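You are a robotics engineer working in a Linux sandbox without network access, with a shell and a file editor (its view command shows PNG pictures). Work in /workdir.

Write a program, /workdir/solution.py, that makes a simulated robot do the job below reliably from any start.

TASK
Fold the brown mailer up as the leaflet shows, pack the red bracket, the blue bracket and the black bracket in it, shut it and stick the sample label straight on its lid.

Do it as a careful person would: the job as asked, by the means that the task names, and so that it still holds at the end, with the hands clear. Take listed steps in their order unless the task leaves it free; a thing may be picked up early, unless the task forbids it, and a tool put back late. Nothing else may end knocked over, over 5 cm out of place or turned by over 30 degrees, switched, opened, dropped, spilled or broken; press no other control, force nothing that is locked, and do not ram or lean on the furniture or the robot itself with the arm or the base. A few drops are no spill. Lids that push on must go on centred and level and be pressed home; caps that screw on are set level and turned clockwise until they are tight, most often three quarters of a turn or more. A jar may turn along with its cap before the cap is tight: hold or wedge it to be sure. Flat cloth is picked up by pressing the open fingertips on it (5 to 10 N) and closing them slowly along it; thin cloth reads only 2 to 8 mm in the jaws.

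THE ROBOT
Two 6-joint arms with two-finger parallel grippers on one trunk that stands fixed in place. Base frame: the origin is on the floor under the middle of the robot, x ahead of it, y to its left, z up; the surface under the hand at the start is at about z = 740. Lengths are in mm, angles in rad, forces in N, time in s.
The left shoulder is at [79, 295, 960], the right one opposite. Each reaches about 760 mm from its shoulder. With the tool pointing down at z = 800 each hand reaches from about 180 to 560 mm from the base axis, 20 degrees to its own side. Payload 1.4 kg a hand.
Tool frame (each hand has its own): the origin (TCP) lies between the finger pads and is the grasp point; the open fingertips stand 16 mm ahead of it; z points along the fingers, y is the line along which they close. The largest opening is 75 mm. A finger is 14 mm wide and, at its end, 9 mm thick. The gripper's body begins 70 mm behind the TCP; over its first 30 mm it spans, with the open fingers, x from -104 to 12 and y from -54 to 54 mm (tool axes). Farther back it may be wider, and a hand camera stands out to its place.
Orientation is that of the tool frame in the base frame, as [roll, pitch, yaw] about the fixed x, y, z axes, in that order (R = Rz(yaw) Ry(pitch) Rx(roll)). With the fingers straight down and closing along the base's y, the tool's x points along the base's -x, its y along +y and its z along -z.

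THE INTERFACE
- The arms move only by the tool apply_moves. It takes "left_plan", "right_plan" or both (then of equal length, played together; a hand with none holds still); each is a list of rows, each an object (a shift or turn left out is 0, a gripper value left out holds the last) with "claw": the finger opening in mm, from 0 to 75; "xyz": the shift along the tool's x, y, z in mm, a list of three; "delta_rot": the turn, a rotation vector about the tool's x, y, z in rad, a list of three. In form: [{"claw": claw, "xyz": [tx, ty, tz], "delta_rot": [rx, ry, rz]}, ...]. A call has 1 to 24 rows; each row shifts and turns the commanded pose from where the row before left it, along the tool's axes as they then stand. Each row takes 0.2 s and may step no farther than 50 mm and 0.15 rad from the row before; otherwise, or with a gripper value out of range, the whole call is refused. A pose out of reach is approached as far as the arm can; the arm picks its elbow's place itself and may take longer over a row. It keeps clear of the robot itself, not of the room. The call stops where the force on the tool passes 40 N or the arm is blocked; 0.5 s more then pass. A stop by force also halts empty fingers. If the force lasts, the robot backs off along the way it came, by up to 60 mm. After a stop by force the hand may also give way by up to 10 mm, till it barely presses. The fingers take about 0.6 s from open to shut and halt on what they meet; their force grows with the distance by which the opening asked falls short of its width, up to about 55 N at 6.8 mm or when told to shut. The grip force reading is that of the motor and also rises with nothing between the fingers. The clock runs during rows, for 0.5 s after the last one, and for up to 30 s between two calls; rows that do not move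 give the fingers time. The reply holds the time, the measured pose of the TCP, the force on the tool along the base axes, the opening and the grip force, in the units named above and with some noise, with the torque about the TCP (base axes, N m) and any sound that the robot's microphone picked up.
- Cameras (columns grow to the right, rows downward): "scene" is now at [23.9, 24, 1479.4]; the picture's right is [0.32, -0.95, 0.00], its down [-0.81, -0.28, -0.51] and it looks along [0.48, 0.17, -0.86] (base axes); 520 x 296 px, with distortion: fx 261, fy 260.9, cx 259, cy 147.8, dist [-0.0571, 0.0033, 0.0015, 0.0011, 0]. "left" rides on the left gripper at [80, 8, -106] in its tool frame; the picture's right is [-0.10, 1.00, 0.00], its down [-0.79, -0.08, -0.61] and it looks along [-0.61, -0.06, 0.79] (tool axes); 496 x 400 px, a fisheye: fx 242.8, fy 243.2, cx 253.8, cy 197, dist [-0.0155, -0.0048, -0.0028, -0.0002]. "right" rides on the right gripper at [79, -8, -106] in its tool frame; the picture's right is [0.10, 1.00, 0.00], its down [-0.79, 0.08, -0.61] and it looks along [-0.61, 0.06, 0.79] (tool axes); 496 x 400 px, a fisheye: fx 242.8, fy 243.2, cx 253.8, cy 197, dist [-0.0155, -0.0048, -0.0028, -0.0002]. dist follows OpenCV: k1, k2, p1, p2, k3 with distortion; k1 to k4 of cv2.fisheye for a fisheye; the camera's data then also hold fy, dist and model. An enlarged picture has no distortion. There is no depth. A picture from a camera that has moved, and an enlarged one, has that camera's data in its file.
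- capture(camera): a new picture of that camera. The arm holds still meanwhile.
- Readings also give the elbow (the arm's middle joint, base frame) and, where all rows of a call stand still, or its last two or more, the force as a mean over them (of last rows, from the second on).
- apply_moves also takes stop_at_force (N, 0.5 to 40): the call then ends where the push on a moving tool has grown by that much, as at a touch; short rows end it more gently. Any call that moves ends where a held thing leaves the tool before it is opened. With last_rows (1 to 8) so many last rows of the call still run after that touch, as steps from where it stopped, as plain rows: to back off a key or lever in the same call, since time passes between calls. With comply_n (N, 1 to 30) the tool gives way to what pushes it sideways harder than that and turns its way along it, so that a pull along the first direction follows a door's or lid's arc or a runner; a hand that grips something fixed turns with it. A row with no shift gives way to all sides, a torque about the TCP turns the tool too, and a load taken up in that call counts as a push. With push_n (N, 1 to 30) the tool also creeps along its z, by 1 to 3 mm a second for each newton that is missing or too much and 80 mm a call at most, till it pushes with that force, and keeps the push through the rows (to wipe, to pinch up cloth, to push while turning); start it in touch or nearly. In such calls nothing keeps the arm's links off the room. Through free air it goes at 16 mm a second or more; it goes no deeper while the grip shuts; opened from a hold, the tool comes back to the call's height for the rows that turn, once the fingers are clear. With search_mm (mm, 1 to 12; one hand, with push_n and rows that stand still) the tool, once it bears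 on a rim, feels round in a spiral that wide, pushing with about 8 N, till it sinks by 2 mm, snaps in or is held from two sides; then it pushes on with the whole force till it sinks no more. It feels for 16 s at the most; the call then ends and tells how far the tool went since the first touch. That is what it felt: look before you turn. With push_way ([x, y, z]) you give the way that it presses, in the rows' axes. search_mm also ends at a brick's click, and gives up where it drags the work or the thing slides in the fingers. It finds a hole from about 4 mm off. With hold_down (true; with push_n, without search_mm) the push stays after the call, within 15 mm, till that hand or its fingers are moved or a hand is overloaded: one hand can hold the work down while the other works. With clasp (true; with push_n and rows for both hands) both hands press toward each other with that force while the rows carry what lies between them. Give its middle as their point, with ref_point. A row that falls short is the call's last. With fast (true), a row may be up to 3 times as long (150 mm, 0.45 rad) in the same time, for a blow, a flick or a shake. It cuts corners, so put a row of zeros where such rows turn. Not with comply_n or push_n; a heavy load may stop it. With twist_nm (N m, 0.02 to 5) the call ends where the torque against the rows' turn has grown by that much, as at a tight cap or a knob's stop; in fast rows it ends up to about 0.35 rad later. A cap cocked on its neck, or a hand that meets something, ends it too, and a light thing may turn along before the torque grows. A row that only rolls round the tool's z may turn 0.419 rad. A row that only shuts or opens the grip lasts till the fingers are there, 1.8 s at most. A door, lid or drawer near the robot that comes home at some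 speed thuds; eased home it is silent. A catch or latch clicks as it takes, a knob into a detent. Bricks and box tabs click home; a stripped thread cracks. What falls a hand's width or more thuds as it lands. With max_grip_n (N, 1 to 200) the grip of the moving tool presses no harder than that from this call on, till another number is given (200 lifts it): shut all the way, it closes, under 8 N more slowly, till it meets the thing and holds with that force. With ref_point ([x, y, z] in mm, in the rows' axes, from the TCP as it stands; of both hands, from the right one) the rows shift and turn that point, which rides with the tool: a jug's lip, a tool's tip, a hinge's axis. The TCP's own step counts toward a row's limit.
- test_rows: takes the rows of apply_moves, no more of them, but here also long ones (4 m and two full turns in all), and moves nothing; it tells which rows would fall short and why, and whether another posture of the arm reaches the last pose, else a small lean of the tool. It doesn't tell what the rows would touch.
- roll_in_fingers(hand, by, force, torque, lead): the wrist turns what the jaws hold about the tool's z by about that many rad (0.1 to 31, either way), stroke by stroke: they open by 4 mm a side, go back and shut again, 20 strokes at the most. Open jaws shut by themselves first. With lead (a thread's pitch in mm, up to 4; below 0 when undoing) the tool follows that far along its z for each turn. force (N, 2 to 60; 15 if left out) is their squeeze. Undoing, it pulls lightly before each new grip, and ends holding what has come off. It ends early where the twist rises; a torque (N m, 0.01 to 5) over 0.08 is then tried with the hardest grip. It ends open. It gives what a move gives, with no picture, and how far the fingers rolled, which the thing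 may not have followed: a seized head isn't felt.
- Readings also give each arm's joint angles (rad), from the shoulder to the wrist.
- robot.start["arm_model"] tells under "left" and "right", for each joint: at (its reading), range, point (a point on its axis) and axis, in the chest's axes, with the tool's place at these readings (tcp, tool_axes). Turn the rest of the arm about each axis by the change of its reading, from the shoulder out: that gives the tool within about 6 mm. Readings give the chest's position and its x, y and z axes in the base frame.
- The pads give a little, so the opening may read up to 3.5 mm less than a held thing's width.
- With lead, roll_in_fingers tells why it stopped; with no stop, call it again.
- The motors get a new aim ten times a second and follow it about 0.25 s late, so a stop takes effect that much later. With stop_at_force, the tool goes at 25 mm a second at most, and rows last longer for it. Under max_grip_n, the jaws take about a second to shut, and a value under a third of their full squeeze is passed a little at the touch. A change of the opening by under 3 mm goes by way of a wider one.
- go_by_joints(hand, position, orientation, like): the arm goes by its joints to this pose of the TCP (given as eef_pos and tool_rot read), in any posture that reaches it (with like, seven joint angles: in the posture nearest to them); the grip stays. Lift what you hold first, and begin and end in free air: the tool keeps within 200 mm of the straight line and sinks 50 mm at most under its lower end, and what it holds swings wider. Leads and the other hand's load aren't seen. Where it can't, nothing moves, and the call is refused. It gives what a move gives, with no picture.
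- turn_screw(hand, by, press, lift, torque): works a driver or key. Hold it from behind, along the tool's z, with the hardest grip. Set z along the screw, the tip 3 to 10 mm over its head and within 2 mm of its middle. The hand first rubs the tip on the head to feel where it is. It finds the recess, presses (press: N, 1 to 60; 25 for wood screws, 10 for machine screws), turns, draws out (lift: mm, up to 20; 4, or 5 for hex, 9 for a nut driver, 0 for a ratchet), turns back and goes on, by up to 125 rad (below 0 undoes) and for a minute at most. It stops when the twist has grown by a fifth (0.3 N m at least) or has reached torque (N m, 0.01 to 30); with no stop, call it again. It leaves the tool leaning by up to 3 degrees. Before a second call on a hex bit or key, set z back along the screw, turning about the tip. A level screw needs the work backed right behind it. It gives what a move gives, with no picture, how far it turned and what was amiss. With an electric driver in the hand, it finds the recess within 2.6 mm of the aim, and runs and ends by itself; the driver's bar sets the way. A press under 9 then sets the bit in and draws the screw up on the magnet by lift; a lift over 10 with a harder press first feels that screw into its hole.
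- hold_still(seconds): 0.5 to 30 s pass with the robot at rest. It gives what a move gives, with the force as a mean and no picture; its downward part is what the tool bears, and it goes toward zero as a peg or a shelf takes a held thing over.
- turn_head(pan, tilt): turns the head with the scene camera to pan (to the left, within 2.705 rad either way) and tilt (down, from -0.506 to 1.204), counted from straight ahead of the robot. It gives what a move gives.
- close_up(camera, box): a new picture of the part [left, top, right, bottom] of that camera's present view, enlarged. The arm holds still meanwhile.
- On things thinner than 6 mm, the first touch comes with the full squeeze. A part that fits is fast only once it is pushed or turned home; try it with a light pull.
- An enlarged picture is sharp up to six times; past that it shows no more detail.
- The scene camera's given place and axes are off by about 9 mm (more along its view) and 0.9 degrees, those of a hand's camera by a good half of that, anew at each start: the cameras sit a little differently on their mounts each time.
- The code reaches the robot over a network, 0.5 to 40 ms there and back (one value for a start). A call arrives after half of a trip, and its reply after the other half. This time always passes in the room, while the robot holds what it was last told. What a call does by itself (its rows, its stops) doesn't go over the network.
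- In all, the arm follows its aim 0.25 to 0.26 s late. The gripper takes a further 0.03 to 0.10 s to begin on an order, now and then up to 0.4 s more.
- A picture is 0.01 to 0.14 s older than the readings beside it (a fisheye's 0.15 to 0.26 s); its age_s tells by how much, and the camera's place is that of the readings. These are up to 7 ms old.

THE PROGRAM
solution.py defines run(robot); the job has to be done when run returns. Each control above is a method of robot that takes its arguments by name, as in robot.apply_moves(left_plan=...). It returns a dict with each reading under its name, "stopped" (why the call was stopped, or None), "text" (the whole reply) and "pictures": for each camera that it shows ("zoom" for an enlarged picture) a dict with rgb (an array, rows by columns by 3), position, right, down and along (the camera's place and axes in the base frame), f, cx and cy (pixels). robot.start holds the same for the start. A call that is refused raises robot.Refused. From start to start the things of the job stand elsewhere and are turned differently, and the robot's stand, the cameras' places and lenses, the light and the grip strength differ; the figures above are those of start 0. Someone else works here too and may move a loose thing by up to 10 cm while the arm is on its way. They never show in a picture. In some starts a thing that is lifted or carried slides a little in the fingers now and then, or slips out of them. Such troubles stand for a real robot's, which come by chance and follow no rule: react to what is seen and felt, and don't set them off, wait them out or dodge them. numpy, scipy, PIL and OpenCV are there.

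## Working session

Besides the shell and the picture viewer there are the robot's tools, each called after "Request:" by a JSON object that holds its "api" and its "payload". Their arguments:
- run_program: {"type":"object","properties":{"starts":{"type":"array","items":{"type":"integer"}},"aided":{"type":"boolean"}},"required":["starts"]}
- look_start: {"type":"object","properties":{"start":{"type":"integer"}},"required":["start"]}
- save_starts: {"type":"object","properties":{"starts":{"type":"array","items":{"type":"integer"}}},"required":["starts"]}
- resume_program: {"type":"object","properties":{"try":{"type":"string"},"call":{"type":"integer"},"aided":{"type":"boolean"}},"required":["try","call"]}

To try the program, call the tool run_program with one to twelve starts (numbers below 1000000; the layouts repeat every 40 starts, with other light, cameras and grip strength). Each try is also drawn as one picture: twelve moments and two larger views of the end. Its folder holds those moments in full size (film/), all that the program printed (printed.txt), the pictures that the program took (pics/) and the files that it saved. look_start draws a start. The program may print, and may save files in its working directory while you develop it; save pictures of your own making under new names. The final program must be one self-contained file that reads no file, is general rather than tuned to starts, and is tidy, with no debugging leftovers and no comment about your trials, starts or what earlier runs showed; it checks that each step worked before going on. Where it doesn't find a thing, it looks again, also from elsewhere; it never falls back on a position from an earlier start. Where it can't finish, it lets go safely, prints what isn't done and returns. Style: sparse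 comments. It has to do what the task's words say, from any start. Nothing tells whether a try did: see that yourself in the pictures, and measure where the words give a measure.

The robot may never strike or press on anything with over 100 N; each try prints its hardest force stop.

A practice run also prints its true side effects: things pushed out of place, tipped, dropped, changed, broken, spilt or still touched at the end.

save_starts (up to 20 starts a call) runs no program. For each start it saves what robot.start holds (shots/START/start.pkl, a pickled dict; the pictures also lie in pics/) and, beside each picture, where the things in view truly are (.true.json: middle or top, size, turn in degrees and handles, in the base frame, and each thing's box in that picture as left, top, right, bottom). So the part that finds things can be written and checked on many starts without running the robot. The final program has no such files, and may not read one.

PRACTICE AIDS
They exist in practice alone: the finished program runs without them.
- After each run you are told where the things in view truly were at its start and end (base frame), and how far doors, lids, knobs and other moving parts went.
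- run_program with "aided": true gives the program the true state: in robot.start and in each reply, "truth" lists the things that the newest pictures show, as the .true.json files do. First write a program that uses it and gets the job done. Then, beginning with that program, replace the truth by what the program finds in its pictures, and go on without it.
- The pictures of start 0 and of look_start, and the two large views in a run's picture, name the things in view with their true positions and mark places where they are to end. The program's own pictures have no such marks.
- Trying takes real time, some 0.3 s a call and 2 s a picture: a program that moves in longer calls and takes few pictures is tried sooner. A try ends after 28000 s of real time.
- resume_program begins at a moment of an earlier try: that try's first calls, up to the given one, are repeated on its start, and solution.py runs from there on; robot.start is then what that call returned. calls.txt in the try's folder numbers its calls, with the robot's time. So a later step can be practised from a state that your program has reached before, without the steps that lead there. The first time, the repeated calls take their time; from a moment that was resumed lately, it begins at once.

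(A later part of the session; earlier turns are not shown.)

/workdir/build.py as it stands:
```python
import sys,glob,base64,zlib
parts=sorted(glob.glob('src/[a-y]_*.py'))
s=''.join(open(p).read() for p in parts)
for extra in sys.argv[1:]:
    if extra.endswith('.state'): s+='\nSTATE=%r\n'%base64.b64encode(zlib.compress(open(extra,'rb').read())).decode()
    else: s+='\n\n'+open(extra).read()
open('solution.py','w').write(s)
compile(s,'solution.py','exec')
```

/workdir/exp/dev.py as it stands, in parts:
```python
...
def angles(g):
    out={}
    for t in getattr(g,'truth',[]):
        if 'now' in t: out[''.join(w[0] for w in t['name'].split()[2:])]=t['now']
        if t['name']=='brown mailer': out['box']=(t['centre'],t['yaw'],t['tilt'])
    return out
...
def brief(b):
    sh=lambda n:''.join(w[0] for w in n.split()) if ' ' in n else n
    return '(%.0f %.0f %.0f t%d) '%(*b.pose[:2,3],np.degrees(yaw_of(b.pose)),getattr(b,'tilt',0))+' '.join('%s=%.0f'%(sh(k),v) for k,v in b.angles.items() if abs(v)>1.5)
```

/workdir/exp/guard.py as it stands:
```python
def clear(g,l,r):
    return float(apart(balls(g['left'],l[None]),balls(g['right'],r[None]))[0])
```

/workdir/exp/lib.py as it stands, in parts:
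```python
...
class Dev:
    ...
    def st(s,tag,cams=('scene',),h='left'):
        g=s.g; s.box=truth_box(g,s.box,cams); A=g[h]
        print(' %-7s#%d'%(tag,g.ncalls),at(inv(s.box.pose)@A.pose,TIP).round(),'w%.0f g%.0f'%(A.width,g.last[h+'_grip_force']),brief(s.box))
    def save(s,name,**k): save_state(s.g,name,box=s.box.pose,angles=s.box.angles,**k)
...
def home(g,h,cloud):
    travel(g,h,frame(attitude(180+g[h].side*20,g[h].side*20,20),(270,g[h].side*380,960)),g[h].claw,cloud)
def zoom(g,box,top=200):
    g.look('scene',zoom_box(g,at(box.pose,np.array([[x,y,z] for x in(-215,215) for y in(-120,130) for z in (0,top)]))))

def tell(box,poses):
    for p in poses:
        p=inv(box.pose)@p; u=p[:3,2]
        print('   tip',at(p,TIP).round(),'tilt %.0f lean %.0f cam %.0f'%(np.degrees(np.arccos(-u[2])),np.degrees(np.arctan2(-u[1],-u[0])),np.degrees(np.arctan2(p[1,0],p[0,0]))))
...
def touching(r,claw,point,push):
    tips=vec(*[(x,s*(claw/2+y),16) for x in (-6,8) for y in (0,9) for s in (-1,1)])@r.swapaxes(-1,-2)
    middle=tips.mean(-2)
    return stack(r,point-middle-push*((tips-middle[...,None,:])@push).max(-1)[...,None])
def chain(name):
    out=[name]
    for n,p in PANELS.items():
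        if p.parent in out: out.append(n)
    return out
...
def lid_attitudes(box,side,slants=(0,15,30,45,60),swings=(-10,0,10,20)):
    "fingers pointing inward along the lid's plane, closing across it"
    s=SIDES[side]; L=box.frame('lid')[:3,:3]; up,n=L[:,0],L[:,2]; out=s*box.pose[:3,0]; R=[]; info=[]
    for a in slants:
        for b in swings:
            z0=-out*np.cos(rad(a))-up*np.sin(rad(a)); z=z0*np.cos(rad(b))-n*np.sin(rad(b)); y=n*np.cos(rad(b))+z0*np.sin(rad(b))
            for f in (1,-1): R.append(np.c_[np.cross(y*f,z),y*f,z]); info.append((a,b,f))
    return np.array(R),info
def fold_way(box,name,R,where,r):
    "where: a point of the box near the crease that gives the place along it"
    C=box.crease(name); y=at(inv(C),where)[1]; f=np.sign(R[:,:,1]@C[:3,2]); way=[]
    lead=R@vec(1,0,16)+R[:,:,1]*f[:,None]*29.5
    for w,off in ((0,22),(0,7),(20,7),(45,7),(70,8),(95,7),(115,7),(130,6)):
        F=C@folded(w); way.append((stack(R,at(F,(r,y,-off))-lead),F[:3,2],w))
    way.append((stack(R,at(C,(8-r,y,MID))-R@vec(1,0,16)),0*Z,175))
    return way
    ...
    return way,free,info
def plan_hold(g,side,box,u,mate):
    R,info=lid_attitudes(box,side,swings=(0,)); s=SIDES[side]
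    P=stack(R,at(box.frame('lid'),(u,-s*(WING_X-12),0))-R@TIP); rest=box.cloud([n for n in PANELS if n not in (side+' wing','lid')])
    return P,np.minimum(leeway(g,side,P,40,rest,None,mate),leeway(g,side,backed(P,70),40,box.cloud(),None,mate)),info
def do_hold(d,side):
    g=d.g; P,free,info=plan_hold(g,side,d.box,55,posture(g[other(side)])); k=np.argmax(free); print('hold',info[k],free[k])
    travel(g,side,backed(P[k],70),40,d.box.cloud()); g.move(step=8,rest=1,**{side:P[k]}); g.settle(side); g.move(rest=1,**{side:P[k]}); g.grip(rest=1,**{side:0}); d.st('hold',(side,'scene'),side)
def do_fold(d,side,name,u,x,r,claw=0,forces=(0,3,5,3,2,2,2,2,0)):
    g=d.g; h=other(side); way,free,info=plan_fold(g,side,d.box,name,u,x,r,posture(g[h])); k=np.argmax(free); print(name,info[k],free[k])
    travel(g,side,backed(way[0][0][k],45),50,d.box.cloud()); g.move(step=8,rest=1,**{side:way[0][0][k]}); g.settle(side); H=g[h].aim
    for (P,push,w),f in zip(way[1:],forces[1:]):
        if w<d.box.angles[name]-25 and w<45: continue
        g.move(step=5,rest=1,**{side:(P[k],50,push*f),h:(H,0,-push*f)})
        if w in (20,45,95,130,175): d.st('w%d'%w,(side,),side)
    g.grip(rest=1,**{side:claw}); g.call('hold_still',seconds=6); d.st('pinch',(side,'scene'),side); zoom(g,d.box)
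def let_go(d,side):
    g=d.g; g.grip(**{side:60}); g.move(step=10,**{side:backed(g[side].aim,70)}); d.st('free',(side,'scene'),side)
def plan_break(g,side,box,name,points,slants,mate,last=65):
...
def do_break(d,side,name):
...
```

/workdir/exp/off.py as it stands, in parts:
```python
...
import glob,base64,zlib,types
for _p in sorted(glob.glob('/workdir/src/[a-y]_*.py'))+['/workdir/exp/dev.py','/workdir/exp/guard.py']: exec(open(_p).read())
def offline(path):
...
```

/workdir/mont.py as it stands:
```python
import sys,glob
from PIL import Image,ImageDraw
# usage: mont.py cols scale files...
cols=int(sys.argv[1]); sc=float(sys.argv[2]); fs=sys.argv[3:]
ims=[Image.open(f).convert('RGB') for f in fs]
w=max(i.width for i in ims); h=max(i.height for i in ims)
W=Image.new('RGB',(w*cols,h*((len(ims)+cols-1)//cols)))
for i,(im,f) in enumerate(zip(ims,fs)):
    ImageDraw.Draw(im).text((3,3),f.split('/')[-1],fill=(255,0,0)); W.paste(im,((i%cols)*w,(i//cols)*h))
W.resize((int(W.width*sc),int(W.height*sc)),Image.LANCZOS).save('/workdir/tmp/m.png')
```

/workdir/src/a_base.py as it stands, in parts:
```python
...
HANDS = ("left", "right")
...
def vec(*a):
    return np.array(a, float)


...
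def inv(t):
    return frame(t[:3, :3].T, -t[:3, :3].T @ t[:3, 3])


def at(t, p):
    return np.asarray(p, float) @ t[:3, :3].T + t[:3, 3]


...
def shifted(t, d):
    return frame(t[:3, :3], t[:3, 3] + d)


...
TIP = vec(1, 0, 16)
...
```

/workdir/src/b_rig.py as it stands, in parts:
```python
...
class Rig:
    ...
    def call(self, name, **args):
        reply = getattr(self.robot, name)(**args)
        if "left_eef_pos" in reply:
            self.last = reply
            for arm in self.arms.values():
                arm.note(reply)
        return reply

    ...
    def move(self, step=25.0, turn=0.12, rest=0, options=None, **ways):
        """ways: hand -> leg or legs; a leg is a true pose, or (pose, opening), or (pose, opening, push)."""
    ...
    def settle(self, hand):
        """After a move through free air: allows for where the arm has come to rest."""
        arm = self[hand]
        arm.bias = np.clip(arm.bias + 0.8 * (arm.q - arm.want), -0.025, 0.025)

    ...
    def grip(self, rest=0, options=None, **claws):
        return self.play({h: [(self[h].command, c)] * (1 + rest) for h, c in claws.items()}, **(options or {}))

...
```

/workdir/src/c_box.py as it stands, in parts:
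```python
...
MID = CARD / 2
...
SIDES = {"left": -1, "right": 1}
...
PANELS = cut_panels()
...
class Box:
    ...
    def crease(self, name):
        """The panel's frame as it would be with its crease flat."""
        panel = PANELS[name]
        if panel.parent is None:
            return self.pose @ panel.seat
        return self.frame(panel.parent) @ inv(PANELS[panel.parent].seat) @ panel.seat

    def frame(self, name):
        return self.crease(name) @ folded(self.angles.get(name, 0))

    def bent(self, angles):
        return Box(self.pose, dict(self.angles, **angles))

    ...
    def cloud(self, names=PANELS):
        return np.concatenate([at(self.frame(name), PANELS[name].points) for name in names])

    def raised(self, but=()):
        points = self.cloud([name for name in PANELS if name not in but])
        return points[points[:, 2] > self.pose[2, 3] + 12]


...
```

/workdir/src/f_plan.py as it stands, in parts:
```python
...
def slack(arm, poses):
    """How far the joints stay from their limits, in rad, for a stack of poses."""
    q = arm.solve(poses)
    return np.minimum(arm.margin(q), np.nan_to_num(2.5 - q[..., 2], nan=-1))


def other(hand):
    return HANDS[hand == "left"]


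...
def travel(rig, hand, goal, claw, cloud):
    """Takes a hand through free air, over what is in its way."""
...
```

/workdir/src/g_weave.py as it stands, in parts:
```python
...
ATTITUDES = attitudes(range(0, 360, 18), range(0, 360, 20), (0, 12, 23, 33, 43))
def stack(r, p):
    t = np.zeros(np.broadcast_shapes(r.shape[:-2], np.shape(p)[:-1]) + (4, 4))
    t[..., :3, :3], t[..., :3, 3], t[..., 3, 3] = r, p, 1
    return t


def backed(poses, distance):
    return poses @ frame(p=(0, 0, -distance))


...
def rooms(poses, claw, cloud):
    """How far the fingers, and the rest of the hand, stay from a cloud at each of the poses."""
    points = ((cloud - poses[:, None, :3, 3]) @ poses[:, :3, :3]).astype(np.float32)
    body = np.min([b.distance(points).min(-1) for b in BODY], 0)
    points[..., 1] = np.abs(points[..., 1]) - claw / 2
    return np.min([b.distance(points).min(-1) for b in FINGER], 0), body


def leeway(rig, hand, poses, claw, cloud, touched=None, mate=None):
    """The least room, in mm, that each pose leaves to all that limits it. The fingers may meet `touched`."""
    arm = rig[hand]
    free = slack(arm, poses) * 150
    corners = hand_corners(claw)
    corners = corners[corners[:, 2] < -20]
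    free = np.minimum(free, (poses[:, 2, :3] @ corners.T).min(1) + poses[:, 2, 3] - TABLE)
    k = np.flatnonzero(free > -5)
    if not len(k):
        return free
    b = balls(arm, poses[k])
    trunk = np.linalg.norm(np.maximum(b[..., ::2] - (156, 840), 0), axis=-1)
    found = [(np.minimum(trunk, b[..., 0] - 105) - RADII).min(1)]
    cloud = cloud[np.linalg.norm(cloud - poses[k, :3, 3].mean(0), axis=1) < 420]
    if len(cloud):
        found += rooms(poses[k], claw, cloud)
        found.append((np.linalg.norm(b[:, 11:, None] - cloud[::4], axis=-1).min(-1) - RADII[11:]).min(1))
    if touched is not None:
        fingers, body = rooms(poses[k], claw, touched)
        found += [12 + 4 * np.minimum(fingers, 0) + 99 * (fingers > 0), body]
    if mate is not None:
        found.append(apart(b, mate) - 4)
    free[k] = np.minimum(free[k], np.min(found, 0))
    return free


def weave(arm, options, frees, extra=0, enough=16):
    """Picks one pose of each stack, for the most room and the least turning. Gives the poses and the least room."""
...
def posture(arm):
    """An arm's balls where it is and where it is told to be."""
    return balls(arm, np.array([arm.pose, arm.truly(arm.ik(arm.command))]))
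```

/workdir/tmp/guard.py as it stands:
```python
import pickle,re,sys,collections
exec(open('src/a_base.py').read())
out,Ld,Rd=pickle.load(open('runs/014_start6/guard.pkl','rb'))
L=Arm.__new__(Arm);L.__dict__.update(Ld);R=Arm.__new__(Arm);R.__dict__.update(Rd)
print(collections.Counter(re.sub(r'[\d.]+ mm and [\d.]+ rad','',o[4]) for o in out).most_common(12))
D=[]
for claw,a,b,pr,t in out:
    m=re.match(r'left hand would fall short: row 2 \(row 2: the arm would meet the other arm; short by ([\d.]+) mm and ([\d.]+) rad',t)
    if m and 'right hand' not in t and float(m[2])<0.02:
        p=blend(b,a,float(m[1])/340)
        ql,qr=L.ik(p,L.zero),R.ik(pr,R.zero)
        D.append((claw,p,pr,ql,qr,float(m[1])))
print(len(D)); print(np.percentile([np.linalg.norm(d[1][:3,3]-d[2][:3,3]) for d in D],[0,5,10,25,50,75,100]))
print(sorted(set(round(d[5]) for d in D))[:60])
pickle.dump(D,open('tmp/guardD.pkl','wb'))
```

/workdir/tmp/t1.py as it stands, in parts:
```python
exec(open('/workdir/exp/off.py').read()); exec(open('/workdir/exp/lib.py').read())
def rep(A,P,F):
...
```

```bash
cd /workdir; head -8 runs/089_start6/printed.txt | cut -c1-150; P=runs/089_start6/pics; python3 mont.py 2 1.3 $P/*zoom.png
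```

```text
 moved  #490 [-337. -116.  205.] w51 g0 (393 43 -90 t1) front=84 back=84 lo=90 lt=80 li=99 lfe=89 lbe=89 ro=90 rt=78 ri=101 rfe=90 rbe=90
STATE held call 490
tuck ((30, 52), 50, 0) 7.252656911231226
 bent   #497 [-53.  49. 185.] w2 g54 (393 42 -90 t1) front=84 back=84 tuck=64 lo=90 lt=80 li=99 lfe=89 lbe=89 ro=90 rt=78 ri=101 rfe=90 rbe=90
 free   #502 [-92.  35. 217.] w30 g0 (395 41 -90 t1) front=84 back=84 tuck=31 lo=90 lt=80 li=99 lfe=89 lbe=89 ro=90 rt=78 ri=101 rfe=90 rbe=90
STATE tuckb call 502
tuck (60, 20, -1) 19.147724151611328
 w20    #507 [-50.  97. 212.] w49 g0 (395 41 -90 t0) front=84 back=84 tuck=31 lo=90 lt=80 li=99 lfe=89 lbe=89 ro=90 rt=78 ri=101 rfe=90 rbe=90
```

View /workdir/tmp/m.png

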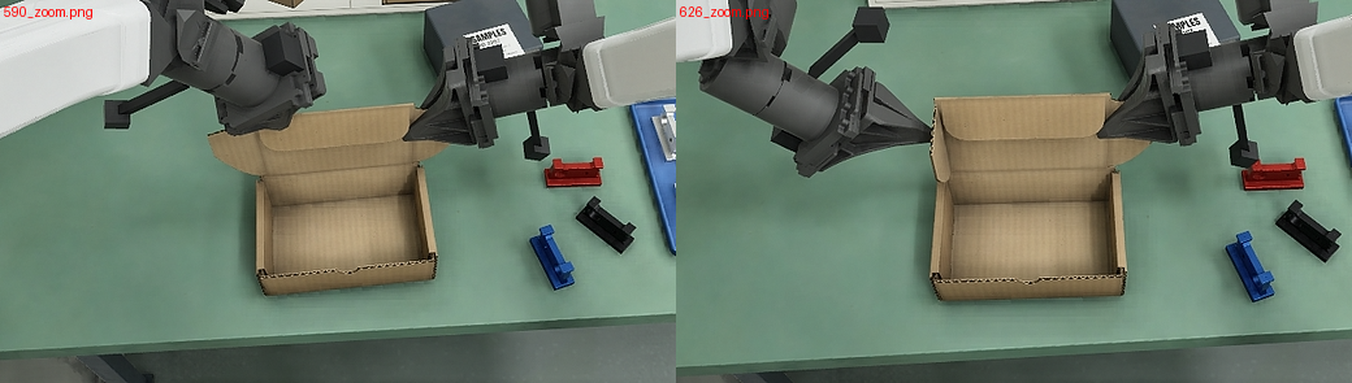

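```bash
cd /workdir; python3 - <<'EOF'
s=open('/workdir/exp/lib.py').read()
i=s.index("def fold_way"); j=s.index("def plan_hold")
s=s[:i]+'''def fold_way(box,name,R,where):
    C=box.crease(name); y=at(inv(C),where)[1]; f=np.sign(R[:,:,1]@C[:3,2]); k=PANELS[name].length/48
    lead=R@TIP+R[:,:,1]*f[:,None]*(20*k+4.5)
    return [(stack(R,at(C,(a*k,y,n*k))-lead),C[:3,:3]@vec(fa,0,fn)) for a,n,fa,fn in ((40,-4,0,0),(33,18,0,0.5),(18,34,-1,1),(0,38,-2,0.3),(-20,38,-3,-0.5),(-42,38,-2.5,-0.5))],40*k
def plan_fold(g,side,box,name,u,x,mate):
    R,info=lid_attitudes(box,side,swings=(-8,0,8)); s=SIDES[side]; L=box.frame('lid')
    way,claw=fold_way(box,name,R,at(L,(u,-s*x,0))); rest=box.cloud([n for n in PANELS if n not in (name,'lid')]); free=99; lid=box.cloud(['lid',side+' wing'])
    for P,push in way: free=np.minimum(free,leeway(g,side,P,claw,rest if name!='tuck' else box.cloud([n for n in PANELS if n not in (name,'lid',side+' wing')]),None,mate))
    free=np.minimum(free,rooms(P,claw,lid)[1])
    free=np.minimum(free,leeway(g,side,backed(way[0][0],45),claw,box.cloud(),None,mate))
    return way,claw,free,info
'''+s[j:]
i=s.index("def do_fold"); j=s.index("def let_go")
s=s[:i]+'''def do_fold(d,side,name,u,x,shut=0,scale=1):
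    g=d.g; h=other(side); way,claw,free,info=plan_fold(g,side,d.box,name,u,x,posture(g[h])); k=np.argmax(np.minimum(free,12)-np.abs(np.array(info)[:,1])*0.2); print(name,info[k],free[k])
    travel(g,side,backed(way[0][0][k],45),claw,d.box.cloud()); g.move(step=8,rest=1,**{side:way[0][0][k]}); g.settle(side); H=g[h].aim
    for n,(P,push) in enumerate(way[1:]):
        g.move(step=5,rest=1,**{side:(P[k],claw,push*scale),h:(H,0,-push*scale)})
        if n>1: d.st('w%d'%n,(side,),side)
    C=d.box.crease(name); P=shifted(P[k],-C[:3,2]*(claw/2-7))
    g.move(step=3,rest=2,**{side:(P,shut,0*Z),h:(H,0,0*Z)}); g.call('hold_still',seconds=6); d.st('pinch',(side,'scene'),side); zoom(g,d.box)
'''+s[j:]
s=s.replace("plan_hold(g,side,d.box,55,","plan_hold(g,side,d.box,38,")
s=s.replace("g.grip(**{side:60}); g.move(step=10,**{side:backed(g[side].aim,70)})","A=g[side]; g.move(step=5,**{side:(shifted(A.aim,d.box.frame('lid')[:3,2]*22),62)}); g.move(step=10,**{side:backed(g[side].aim,70)})")
open('/workdir/exp/lib.py','w').write(s)
EOF
cat > exp/e48.py <<'EOF'
def run(robot):
    d=Dev(robot); g=d.g; box=d.box
    g.grip(right=30); g.move(right=backed(g['right'].aim,70)); do_hold(d,'right'); d.save('held')
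    do_break(d,'left','tuck'); do_fold(d,'left','tuck',110,45,0,1.4); let_go(d,'left'); d.save('tuck')
    do_break(d,'left','left wing'); do_fold(d,'left','left wing',58,82); d.save('wing')
    g.grip(right=30); g.move(right=backed(g['right'].aim,70)); d.st('off',('right','scene'),'right')
    do_break(d,'right','right wing'); do_fold(d,'right','right wing',58,82); let_go(d,'right'); let_go(d,'left')
    for h in HANDS: home(g,h,d.box.cloud())
    d.st('done'); zoom(g,d.box); d.save('flaps')
EOF
python3 build.py exp/dev.py runs/089_start6/held.state exp/guard.py exp/lib.py exp/e48.py
python3 - <<'EOF'
s=open('/workdir/exp/dev.py').read()
s=s.replace("if abs(v)>1.5)","if abs(v)>1.5 and (k in ('lid','tuck') or 'wing' in k or min(b.angles['left top'],b.angles['right top'],b.angles['left inner'],b.angles['right inner'])<70))")
open('/workdir/exp/dev.py','w').write(s)
EOF
python3 build.py exp/dev.py runs/089_start6/held.state exp/guard.py exp/lib.py exp/e48.py
```

```text
(no output)
```

Request:
{"api": "resume_program", "payload": {"try": "089_start6", "call": 490, "aided": true}}

```text
start 6: the program ran to its end; ended at 863 s after 112 calls; force stops 0; side effects: none; picture: runs/090_start6/film.png
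truly, at the start (base frame, mm): brown mailer middle [451.0, 53.0, 741.0], turned -86.0 degrees; red bracket middle [473.0, -246.0, 758.0], turned -1.0 degrees; brown mailer inside top [455.0, 53.0, 743.0], turned -86.0 degrees; blue bracket middle [364.0, -201.0, 758.0], turned 106.0 degrees; black bracket middle [401.0, -269.0, 758.0], turned -48.0 degrees; sample label middle [614.0, -165.0, 815.0], turned -74.0 degrees; brown mailer front wall middle [367.0, 46.0, 741.0], turned to 0.0 degrees (shut 90.0, open 0.0); brown mailer right front ear middle [376.0, -68.0, 741.0], turned to -0.0 degrees (shut 90.0, open 0.0); brown mailer right inner wall middle [466.0, -134.0, 741.0], turned to 0.0 degrees (shut 90.0, open 0.0); brown mailer left front ear middle [359.0, 161.0, 741.0], turned to -0.0 degrees (shut 90.0, open 0.0); pallet bracket middle [420.0, -373.0, 762.0], turned -93.0 degrees; brown mailer right wall top middle [463.0, -102.0, 741.0], turned to 0.0 degrees (shut 90.0, open 0.0); brown mailer right outer wall middle [461.0, -70.0, 741.0], turned to -0.0 degrees (shut 90.0, open 0.0); pallet bracket middle [420.0, -427.0, 762.0], turned -90.0 degrees; brown mailer left outer wall middle [442.0, 175.0, 741.0], turned to -0.0 degrees (shut 90.0, open 0.0); pallet bracket middle [520.0, -373.0, 762.0], turned -88.0 degrees
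truly, at the end (base frame, mm): brown mailer middle [428.0, -36.0, 741.0], turned -83.0 degrees; red bracket middle [473.0, -246.0, 758.0], turned -1.0 degrees; brown mailer inside top [432.0, -36.0, 743.0], turned -83.0 degrees; blue bracket middle [364.0, -201.0, 758.0], turned 106.0 degrees; black bracket middle [401.0, -269.0, 758.0], turned -48.0 degrees; sample label middle [614.0, -165.0, 815.0], turned -74.0 degrees; pallet bracket middle [420.0, -373.0, 762.0], turned -93.0 degrees; pallet bracket middle [420.0, -427.0, 762.0], turned -90.0 degrees; pallet bracket middle [420.0, -481.0, 762.0], turned -87.0 degrees; shallow bracket tray middle [470.0, -427.0, 747.0], turned -90.0 degrees; pallet bracket middle [520.0, -373.0, 762.0], turned -88.0 degrees; pallet bracket middle [520.0, -427.0, 762.0], turned -92.0 degrees; pallet bracket middle [520.0, -481.0, 762.0], turned -89.0 degrees; brown mailer right front ear middle [405.0, -130.0, 772.0], turned to 89.5 degrees (shut 90.0, open 0.0); brown mailer right wall top middle [439.0, -126.0, 800.0], turned to 78.5 degrees (shut 90.0, open 0.0); brown mailer right outer wall middle [439.0, -129.0, 771.0], turned to 89.6 degrees (shut 90.0, open 0.0)
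truly, parts that move: brown mailer front wall turns from 90 (shut) to 0 (open) degrees: 0 at the start, 0 to 84 on the way, 83.9 at the end; brown mailer right front ear turns from 90 (shut) to 0 (open) degrees: -0 at the start, -0 to 89.5 on the way, 89.5 at the end; brown mailer right inner wall turns from 90 (shut) to 0 (open) degrees: 0 at the start, 0 to 100.7 on the way, 100.6 at the end; brown mailer left front ear turns from 90 (shut) to 0 (open) degrees: -0 at the start, -0 to 89.4 on the way, 89.4 at the end; brown mailer right wall top turns from 90 (shut) to 0 (open) degrees: 0 at the start, 0 to 78.5 on the way, 78.5 at the end; brown mailer right outer wall turns from 90 (shut) to 0 (open) degrees: -0 at the start, -0 to 89.6 on the way, 89.6 at the end; brown mailer left outer wall turns from 90 (shut) to 0 (open) degrees: -0 at the start, -0 to 89.5 on the way, 89.5 at the end; brown mailer right lid wing turns from 90 (shut) to 0 (open) degrees: -0.5 at the start, -6.1 to 12.6 on the way, 1.7 at the end
hold (15, 0, 1) 19.57938003540039
 hold   #498 [71. 65. 95.] w2 g54 (394 43 -90 t0) 
STATE held call 498
tuck ((30, 52), 50, 0) 7.64560434376329
 bent   #505 [-53.  48. 184.] w2 g54 (394 42 -90 t1) tuck=65
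 free   #510 [-91.  36. 217.] w30 g0 (395 42 -90 t0) tuck=32
tuck (45, 8, -1) 16.718494415283203
 w2     #517 [-48.  64. 179.] w44 g0 (395 42 -89 t1) lid=3 tuck=87
 w3     #519 [-49.  55. 148.] w44 g1 (397 44 -90 t0) tuck=128
 w4     #521 [-49.  55. 125.] w44 g2 (398 43 -90 t0) tuck=140
 pinch  #525 [-51.  60. 122.] w8 g40 (397 39 -86 t0) lid=5 tuck=172 lw=3 rw=3
 free   #530 [-94.  41. 177.] w62 g0 (397 44 -90 t1) tuck=170
STATE tuck call 530
left wing ((24, -8), -45, 1) 16.289470672607422
 bent   #537 [-92.  48. 135.] w2 g54 (396 44 -90 t0) tuck=170 lw=65
 free   #542 [-128.   34.  172.] w30 g0 (396 44 -90 t0) tuck=170 lw=32
left wing (45, 0, -1) 6.508333683013916
 w2     #548 [-85.  65. 118.] w40 g0 (390 42 -89 t1) tuck=169 lw=113
 w3     #550 [-83.  66. 119.] w40 g0 (392 38 -89 t1) tuck=170 lw=114
 w4     #552 [-83.  67. 119.] w40 g0 (395 32 -90 t2) lid=2 tuck=170 lw=115
 pinch  #556 [-86.  69. 117.] w0 g45 (398 27 -89 t5) lid=7 tuck=172 lw=119 rw=2
STATE wing call 557
 off    #561 [ 86.  47. 114.] w30 g1 (408 -15 -84 t4) tuck=172 lw=118 rw=4
right wing ((24, -10), 30, 0) 19.56538200378418
 bent   #569 [ 81.   9. 114.] w0 g37 (427 -20 -76 t4) lid=3 tuck=172 lw=118
 free   #574 [115. -17. 142.] w30 g0 (427 -21 -76 t4) lid=3 tuck=172 lw=118
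right wing (60, 8, 1) -1.4153658151626587
 w2     #581 [ 59.  51. 120.] w40 g0 (428 -32 -78 t4) lid=2 tuck=172 lw=118 rw=2
 w3     #583 [ 26.  56. 125.] w40 g0 (428 -42 -75 t5) tuck=172 lw=117 rw=2
 w4     #585 [  5.  57. 123.] w40 g0 (429 -43 -75 t5) tuck=171 lw=116 rw=2
 pinch  #589 [ 10.  57. 118.] w9 g53 (436 -41 -80 t5) lid=8 tuck=172 lw=70 rw=2
 free   #594 [ 54.  43. 176.] w62 g0 (430 -35 -83 t0) tuck=104 lw=70 rw=2
 free   #598 [-163.   38.  169.] w62 g0 (430 -35 -83 t0) tuck=104 lw=70 rw=2
 done   #601 [-432. -100.  207.] w62 g0 (430 -35 -83 t0) tuck=104 lw=70 rw=2
STATE flaps call 602
```

```bash
cd /workdir; P=runs/090_start6/pics; ls $P | grep png | tr '\n' ' '; python3 mont.py 2 1.3 $P/*zoom.png
```

```text
559_scene.png 566_right.png 567_scene.png 573_left.png 574_scene.png 578_left.png 579_scene.png 586_left.png 588_left.png 590_left.png 593_left.png 594_scene.png 595_zoom.png 598_left.png 599_scene.png 605_left.png 606_scene.png 610_left.png 611_scene.png 617_left.png 619_left.png 621_left.png 624_left.png 625_scene.png 626_zoom.png 629_right.png 630_scene.png 637_right.png 638_scene.png 642_right.png 643_scene.png 650_right.png 652_right.png 654_right.png 657_right.png 658_scene.png 659_zoom.png 662_right.png 663_scene.png 666_left.png 667_scene.png 670_scene.png 671_zoom.png 
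```

View /workdir/tmp/m.png

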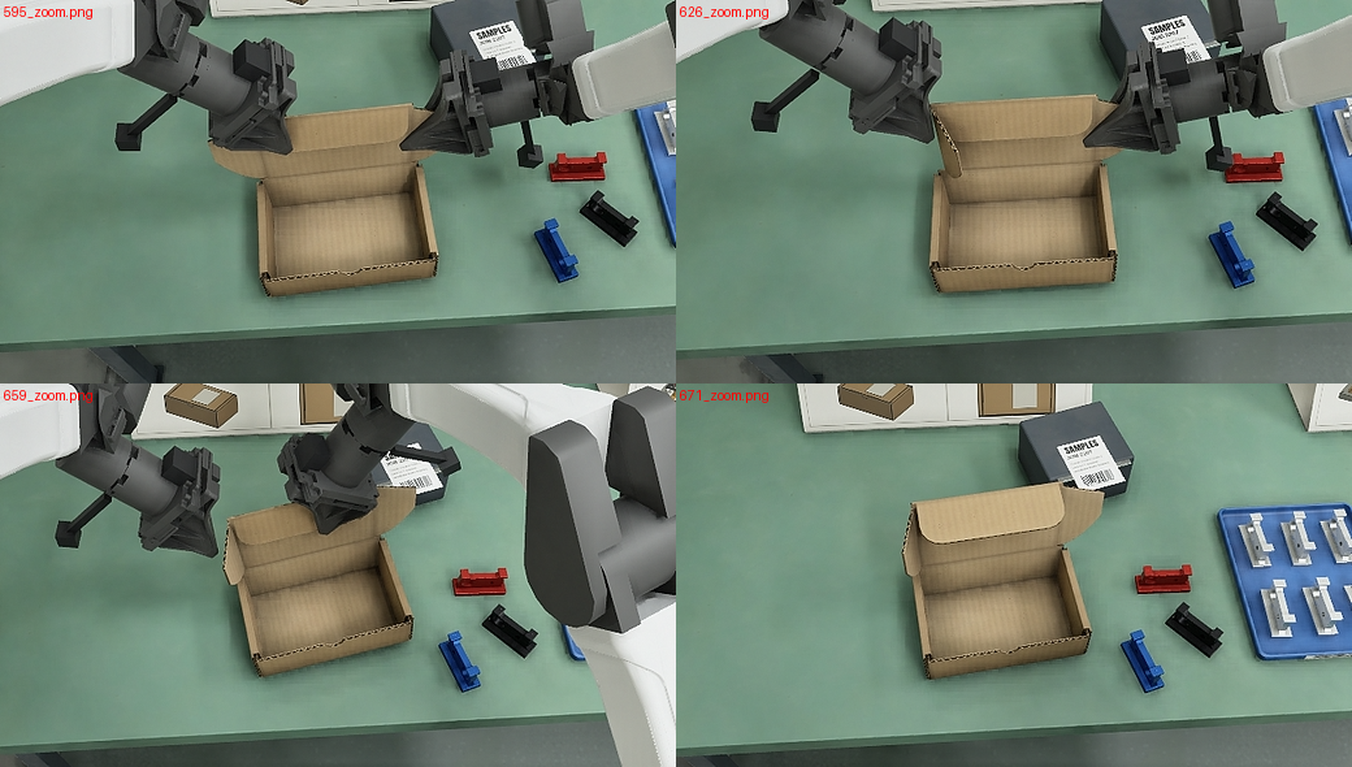

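```bash
cd /workdir; cat > exp/e49.py <<'EOF'
def run(robot):
    d=Dev(robot); g=d.g; box=d.box; H=g['right'].aim
    g.grip(right=16); g.move(step=8,rest=1,right=backed(H,18)); g.move(step=8,rest=1,right=H); g.grip(right=0); d.st('regrip',('left','scene')); d.save('tuck')
    do_break(d,'left','left wing'); do_fold(d,'left','left wing',58,82); d.save('wing')
    if d.box.angles['left wing']<150: return
    g.grip(right=30); g.move(right=backed(g['right'].aim,70)); d.st('off',('right','scene'),'right')
    do_break(d,'right','right wing'); do_fold(d,'right','right wing',58,82); let_go(d,'right'); let_go(d,'left')
    for h in HANDS: home(g,h,d.box.cloud())
    d.st('done'); zoom(g,d.box); d.save('flaps')
EOF
python3 build.py exp/dev.py runs/090_start6/tuck.state exp/guard.py exp/lib.py exp/e49.py
```

```text
(no output)
```

Request:
{"api": "resume_program", "payload": {"try": "090_start6", "call": 530, "aided": true}}

```text
start 6: the program crashed; ended at 843 s after 59 calls; force stops 0; side effects: sample box lid is still touched; sample box right dust is still touched; sample box left dust is still touched; picture: runs/091_start6/film.png
truly, at the start (base frame, mm): brown mailer middle [451.0, 53.0, 741.0], turned -86.0 degrees; red bracket middle [473.0, -246.0, 758.0], turned -1.0 degrees; brown mailer inside top [455.0, 53.0, 743.0], turned -86.0 degrees; blue bracket middle [364.0, -201.0, 758.0], turned 106.0 degrees; black bracket middle [401.0, -269.0, 758.0], turned -48.0 degrees; sample label middle [614.0, -165.0, 815.0], turned -74.0 degrees; brown mailer front wall middle [367.0, 46.0, 741.0], turned to 0.0 degrees (shut 90.0, open 0.0); brown mailer right front ear middle [376.0, -68.0, 741.0], turned to -0.0 degrees (shut 90.0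, open 0.0); brown mailer right inner wall middle [466.0, -134.0, 741.0], turned to 0.0 degrees (shut 90.0, open 0.0); brown mailer left front ear middle [359.0, 161.0, 741.0], turned to -0.0 degrees (shut 90.0, open 0.0); pallet bracket middle [420.0, -373.0, 762.0], turned -93.0 degrees; brown mailer right wall top middle [463.0, -102.0, 741.0], turned to 0.0 degrees (shut 90.0, open 0.0); brown mailer right outer wall middle [461.0, -70.0, 741.0], turned to -0.0 degrees (shut 90.0, open 0.0); pallet bracket middle [420.0, -427.0, 762.0], turned -90.0 degrees; brown mailer left outer wall middle [442.0, 175.0, 741.0], turned to -0.0 degrees (shut 90.0, open 0.0); pallet bracket middle [520.0, -373.0, 762.0], turned -88.0 degrees
truly, at the end (base frame, mm): brown mailer middle [406.0, 36.0, 742.0], turned -83.0 degrees; red bracket middle [473.0, -246.0, 758.0], turned -1.0 degrees; brown mailer inside top [410.0, 37.0, 743.0], turned -83.0 degrees; blue bracket middle [364.0, -201.0, 758.0], turned 106.0 degrees; black bracket middle [401.0, -269.0, 758.0], turned -48.0 degrees; sample label middle [614.0, -165.0, 815.0], turned -74.0 degrees; brown mailer right lid wing middle [461.0, -27.0, 855.0], turned to 125.8 degrees (shut 90.0, open 0.0); brown mailer left lid wing middle [459.0, 104.0, 855.0], turned to 172.0 degrees (shut 90.0, open 0.0); brown mailer lid middle [470.0, 44.0, 854.0], turned to 4.8 degrees (shut 90.0, open 0.0); brown mailer tuck flap middle [445.0, 41.0, 906.0], turned to 96.4 degrees (shut 90.0, open 0.0); brown mailer right wall top middle [418.0, -53.0, 800.0], turned to 78.5 degrees (shut 90.0, open 0.0); brown mailer left wall top middle [395.0, 126.0, 800.0], turned to 80.1 degrees (shut 90.0, open 0.0); brown mailer right inner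 wall middle [417.0, -50.0, 772.0], turned to 100.6 degrees (shut 90.0, open 0.0); brown mailer right outer wall middle [418.0, -57.0, 771.0], turned to 89.6 degrees (shut 90.0, open 0.0); brown mailer back wall middle [465.0, 44.0, 771.0], turned to 84.0 degrees (shut 90.0, open 0.0); brown mailer left inner wall middle [395.0, 122.0, 772.0], turned to 99.1 degrees (shut 90.0, open 0.0)
truly, parts that move: brown mailer front wall turns from 90 (shut) to 0 (open) degrees: 0 at the start, 0 to 84 on the way, 83.9 at the end; brown mailer right front ear turns from 90 (shut) to 0 (open) degrees: -0 at the start, -0 to 89.5 on the way, 89.5 at the end; brown mailer right inner wall turns from 90 (shut) to 0 (open) degrees: 0 at the start, 0 to 100.7 on the way, 100.6 at the end; brown mailer left front ear turns from 90 (shut) to 0 (open) degrees: -0 at the start, -0 to 89.4 on the way, 89.4 at the end; brown mailer right wall top turns from 90 (shut) to 0 (open) degrees: 0 at the start, 0 to 78.5 on the way, 78.5 at the end; brown mailer right outer wall turns from 90 (shut) to 0 (open) degrees: -0 at the start, -0 to 89.6 on the way, 89.6 at the end; brown mailer left outer wall turns from 90 (shut) to 0 (open) degrees: -0 at the start, -0 to 89.5 on the way, 89.5 at the end; brown mailer right lid wing turns from 90 (shut) to 0 (open) degrees: -0.5 at the start, -6.1 to 125.8 on the way, 125.8 at the end
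 regrip #536 [-93.  41. 177.] w62 g0 (396 46 -91 t0) tuck=103
STATE tuck call 536
left wing ((24, 10), -30, 1) 5.729020118713379
 bent   #543 [-92.  48. 120.] w2 g54 (396 46 -91 t2) lid=2 tuck=103 lw=65
 free   #548 [-132.   26.  148.] w30 g0 (398 45 -91 t0) tuck=103 lw=31
left wing (45, 8, 1) -2.6209335327148438
 w2     #555 [-85.  59. 121.] w40 g0 (396 44 -89 t0) tuck=103 lw=94
 w3     #557 [-61.  54. 121.] w40 g0 (397 46 -90 t0) tuck=103 lw=128
 w4     #559 [-41.  58. 122.] w40 g1 (396 46 -90 t0) tuck=102 lw=144
 pinch  #563 [-42.  63. 121.] w8 g36 (398 40 -85 t0) lid=4 tuck=96 lw=172 rw=5
STATE wing call 564
 off    #568 [140.  47. 115.] w30 g0 (402 39 -84 t1) lid=4 tuck=96 lw=172
right wing ((24, -10), 30, 0) 5.59481143951416
 bent   #575 [ 91.  40. 118.] w2 g54 (405 37 -83 t0) lid=4 tuck=96 lw=172 rw=66
 free   #580 [131.  14. 142.] w30 g0 (405 38 -83 t0) lid=4 tuck=96 lw=172 rw=32
right wing (45, 8, -1) -2.516216278076172
 w2     #587 [ 85.  50. 120.] w40 g0 (407 38 -83 t0) lid=5 tuck=96 lw=172 rw=96
 w3     #589 [ 63.  48. 120.] w40 g1 (408 37 -83 t0) lid=5 tuck=96 lw=172 rw=126
Traceback (most recent call last):
  File "solution.py", line 1280, in run
    do_break(d,'right','right wing'); do_fold(d,'right','right wing',58,82); let_go(d,'right'); let_go(d,'left')
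                                      ~~~~~~~^^^^^^^^^^^^^^^^^^^^^^^^^^^^^^
  File "solution.py", line 1251, in do_fold
    g.move(step=5,rest=1,**{side:(P[k],claw,push*scale),h:(H,0,-push*scale)})
    ~~~~~~^^^^^^^^^^^^^^^^^^^^^^^^^^^^^^^^^^^^^^^^^^^^^^^^^^^^^^^^^^^^^^^^^^^
  File "solution.py", line 334, in move
    paths[hand] += [(self[hand].order(blend(a, b, s), fa + s * (fb - fa)), ca + s * (cb - ca))
                     ~~~~~~~~~~~~~~~~^^^^^^^^^^^^^^^^^^^^^^^^^^^^^^^^^^^^
  File "solution.py", line 204, in order
    raise Failed("a pose is out of the %s arm's reach" % self.hand)
<run_path>.Failed: a pose is out of the right arm's reach
```

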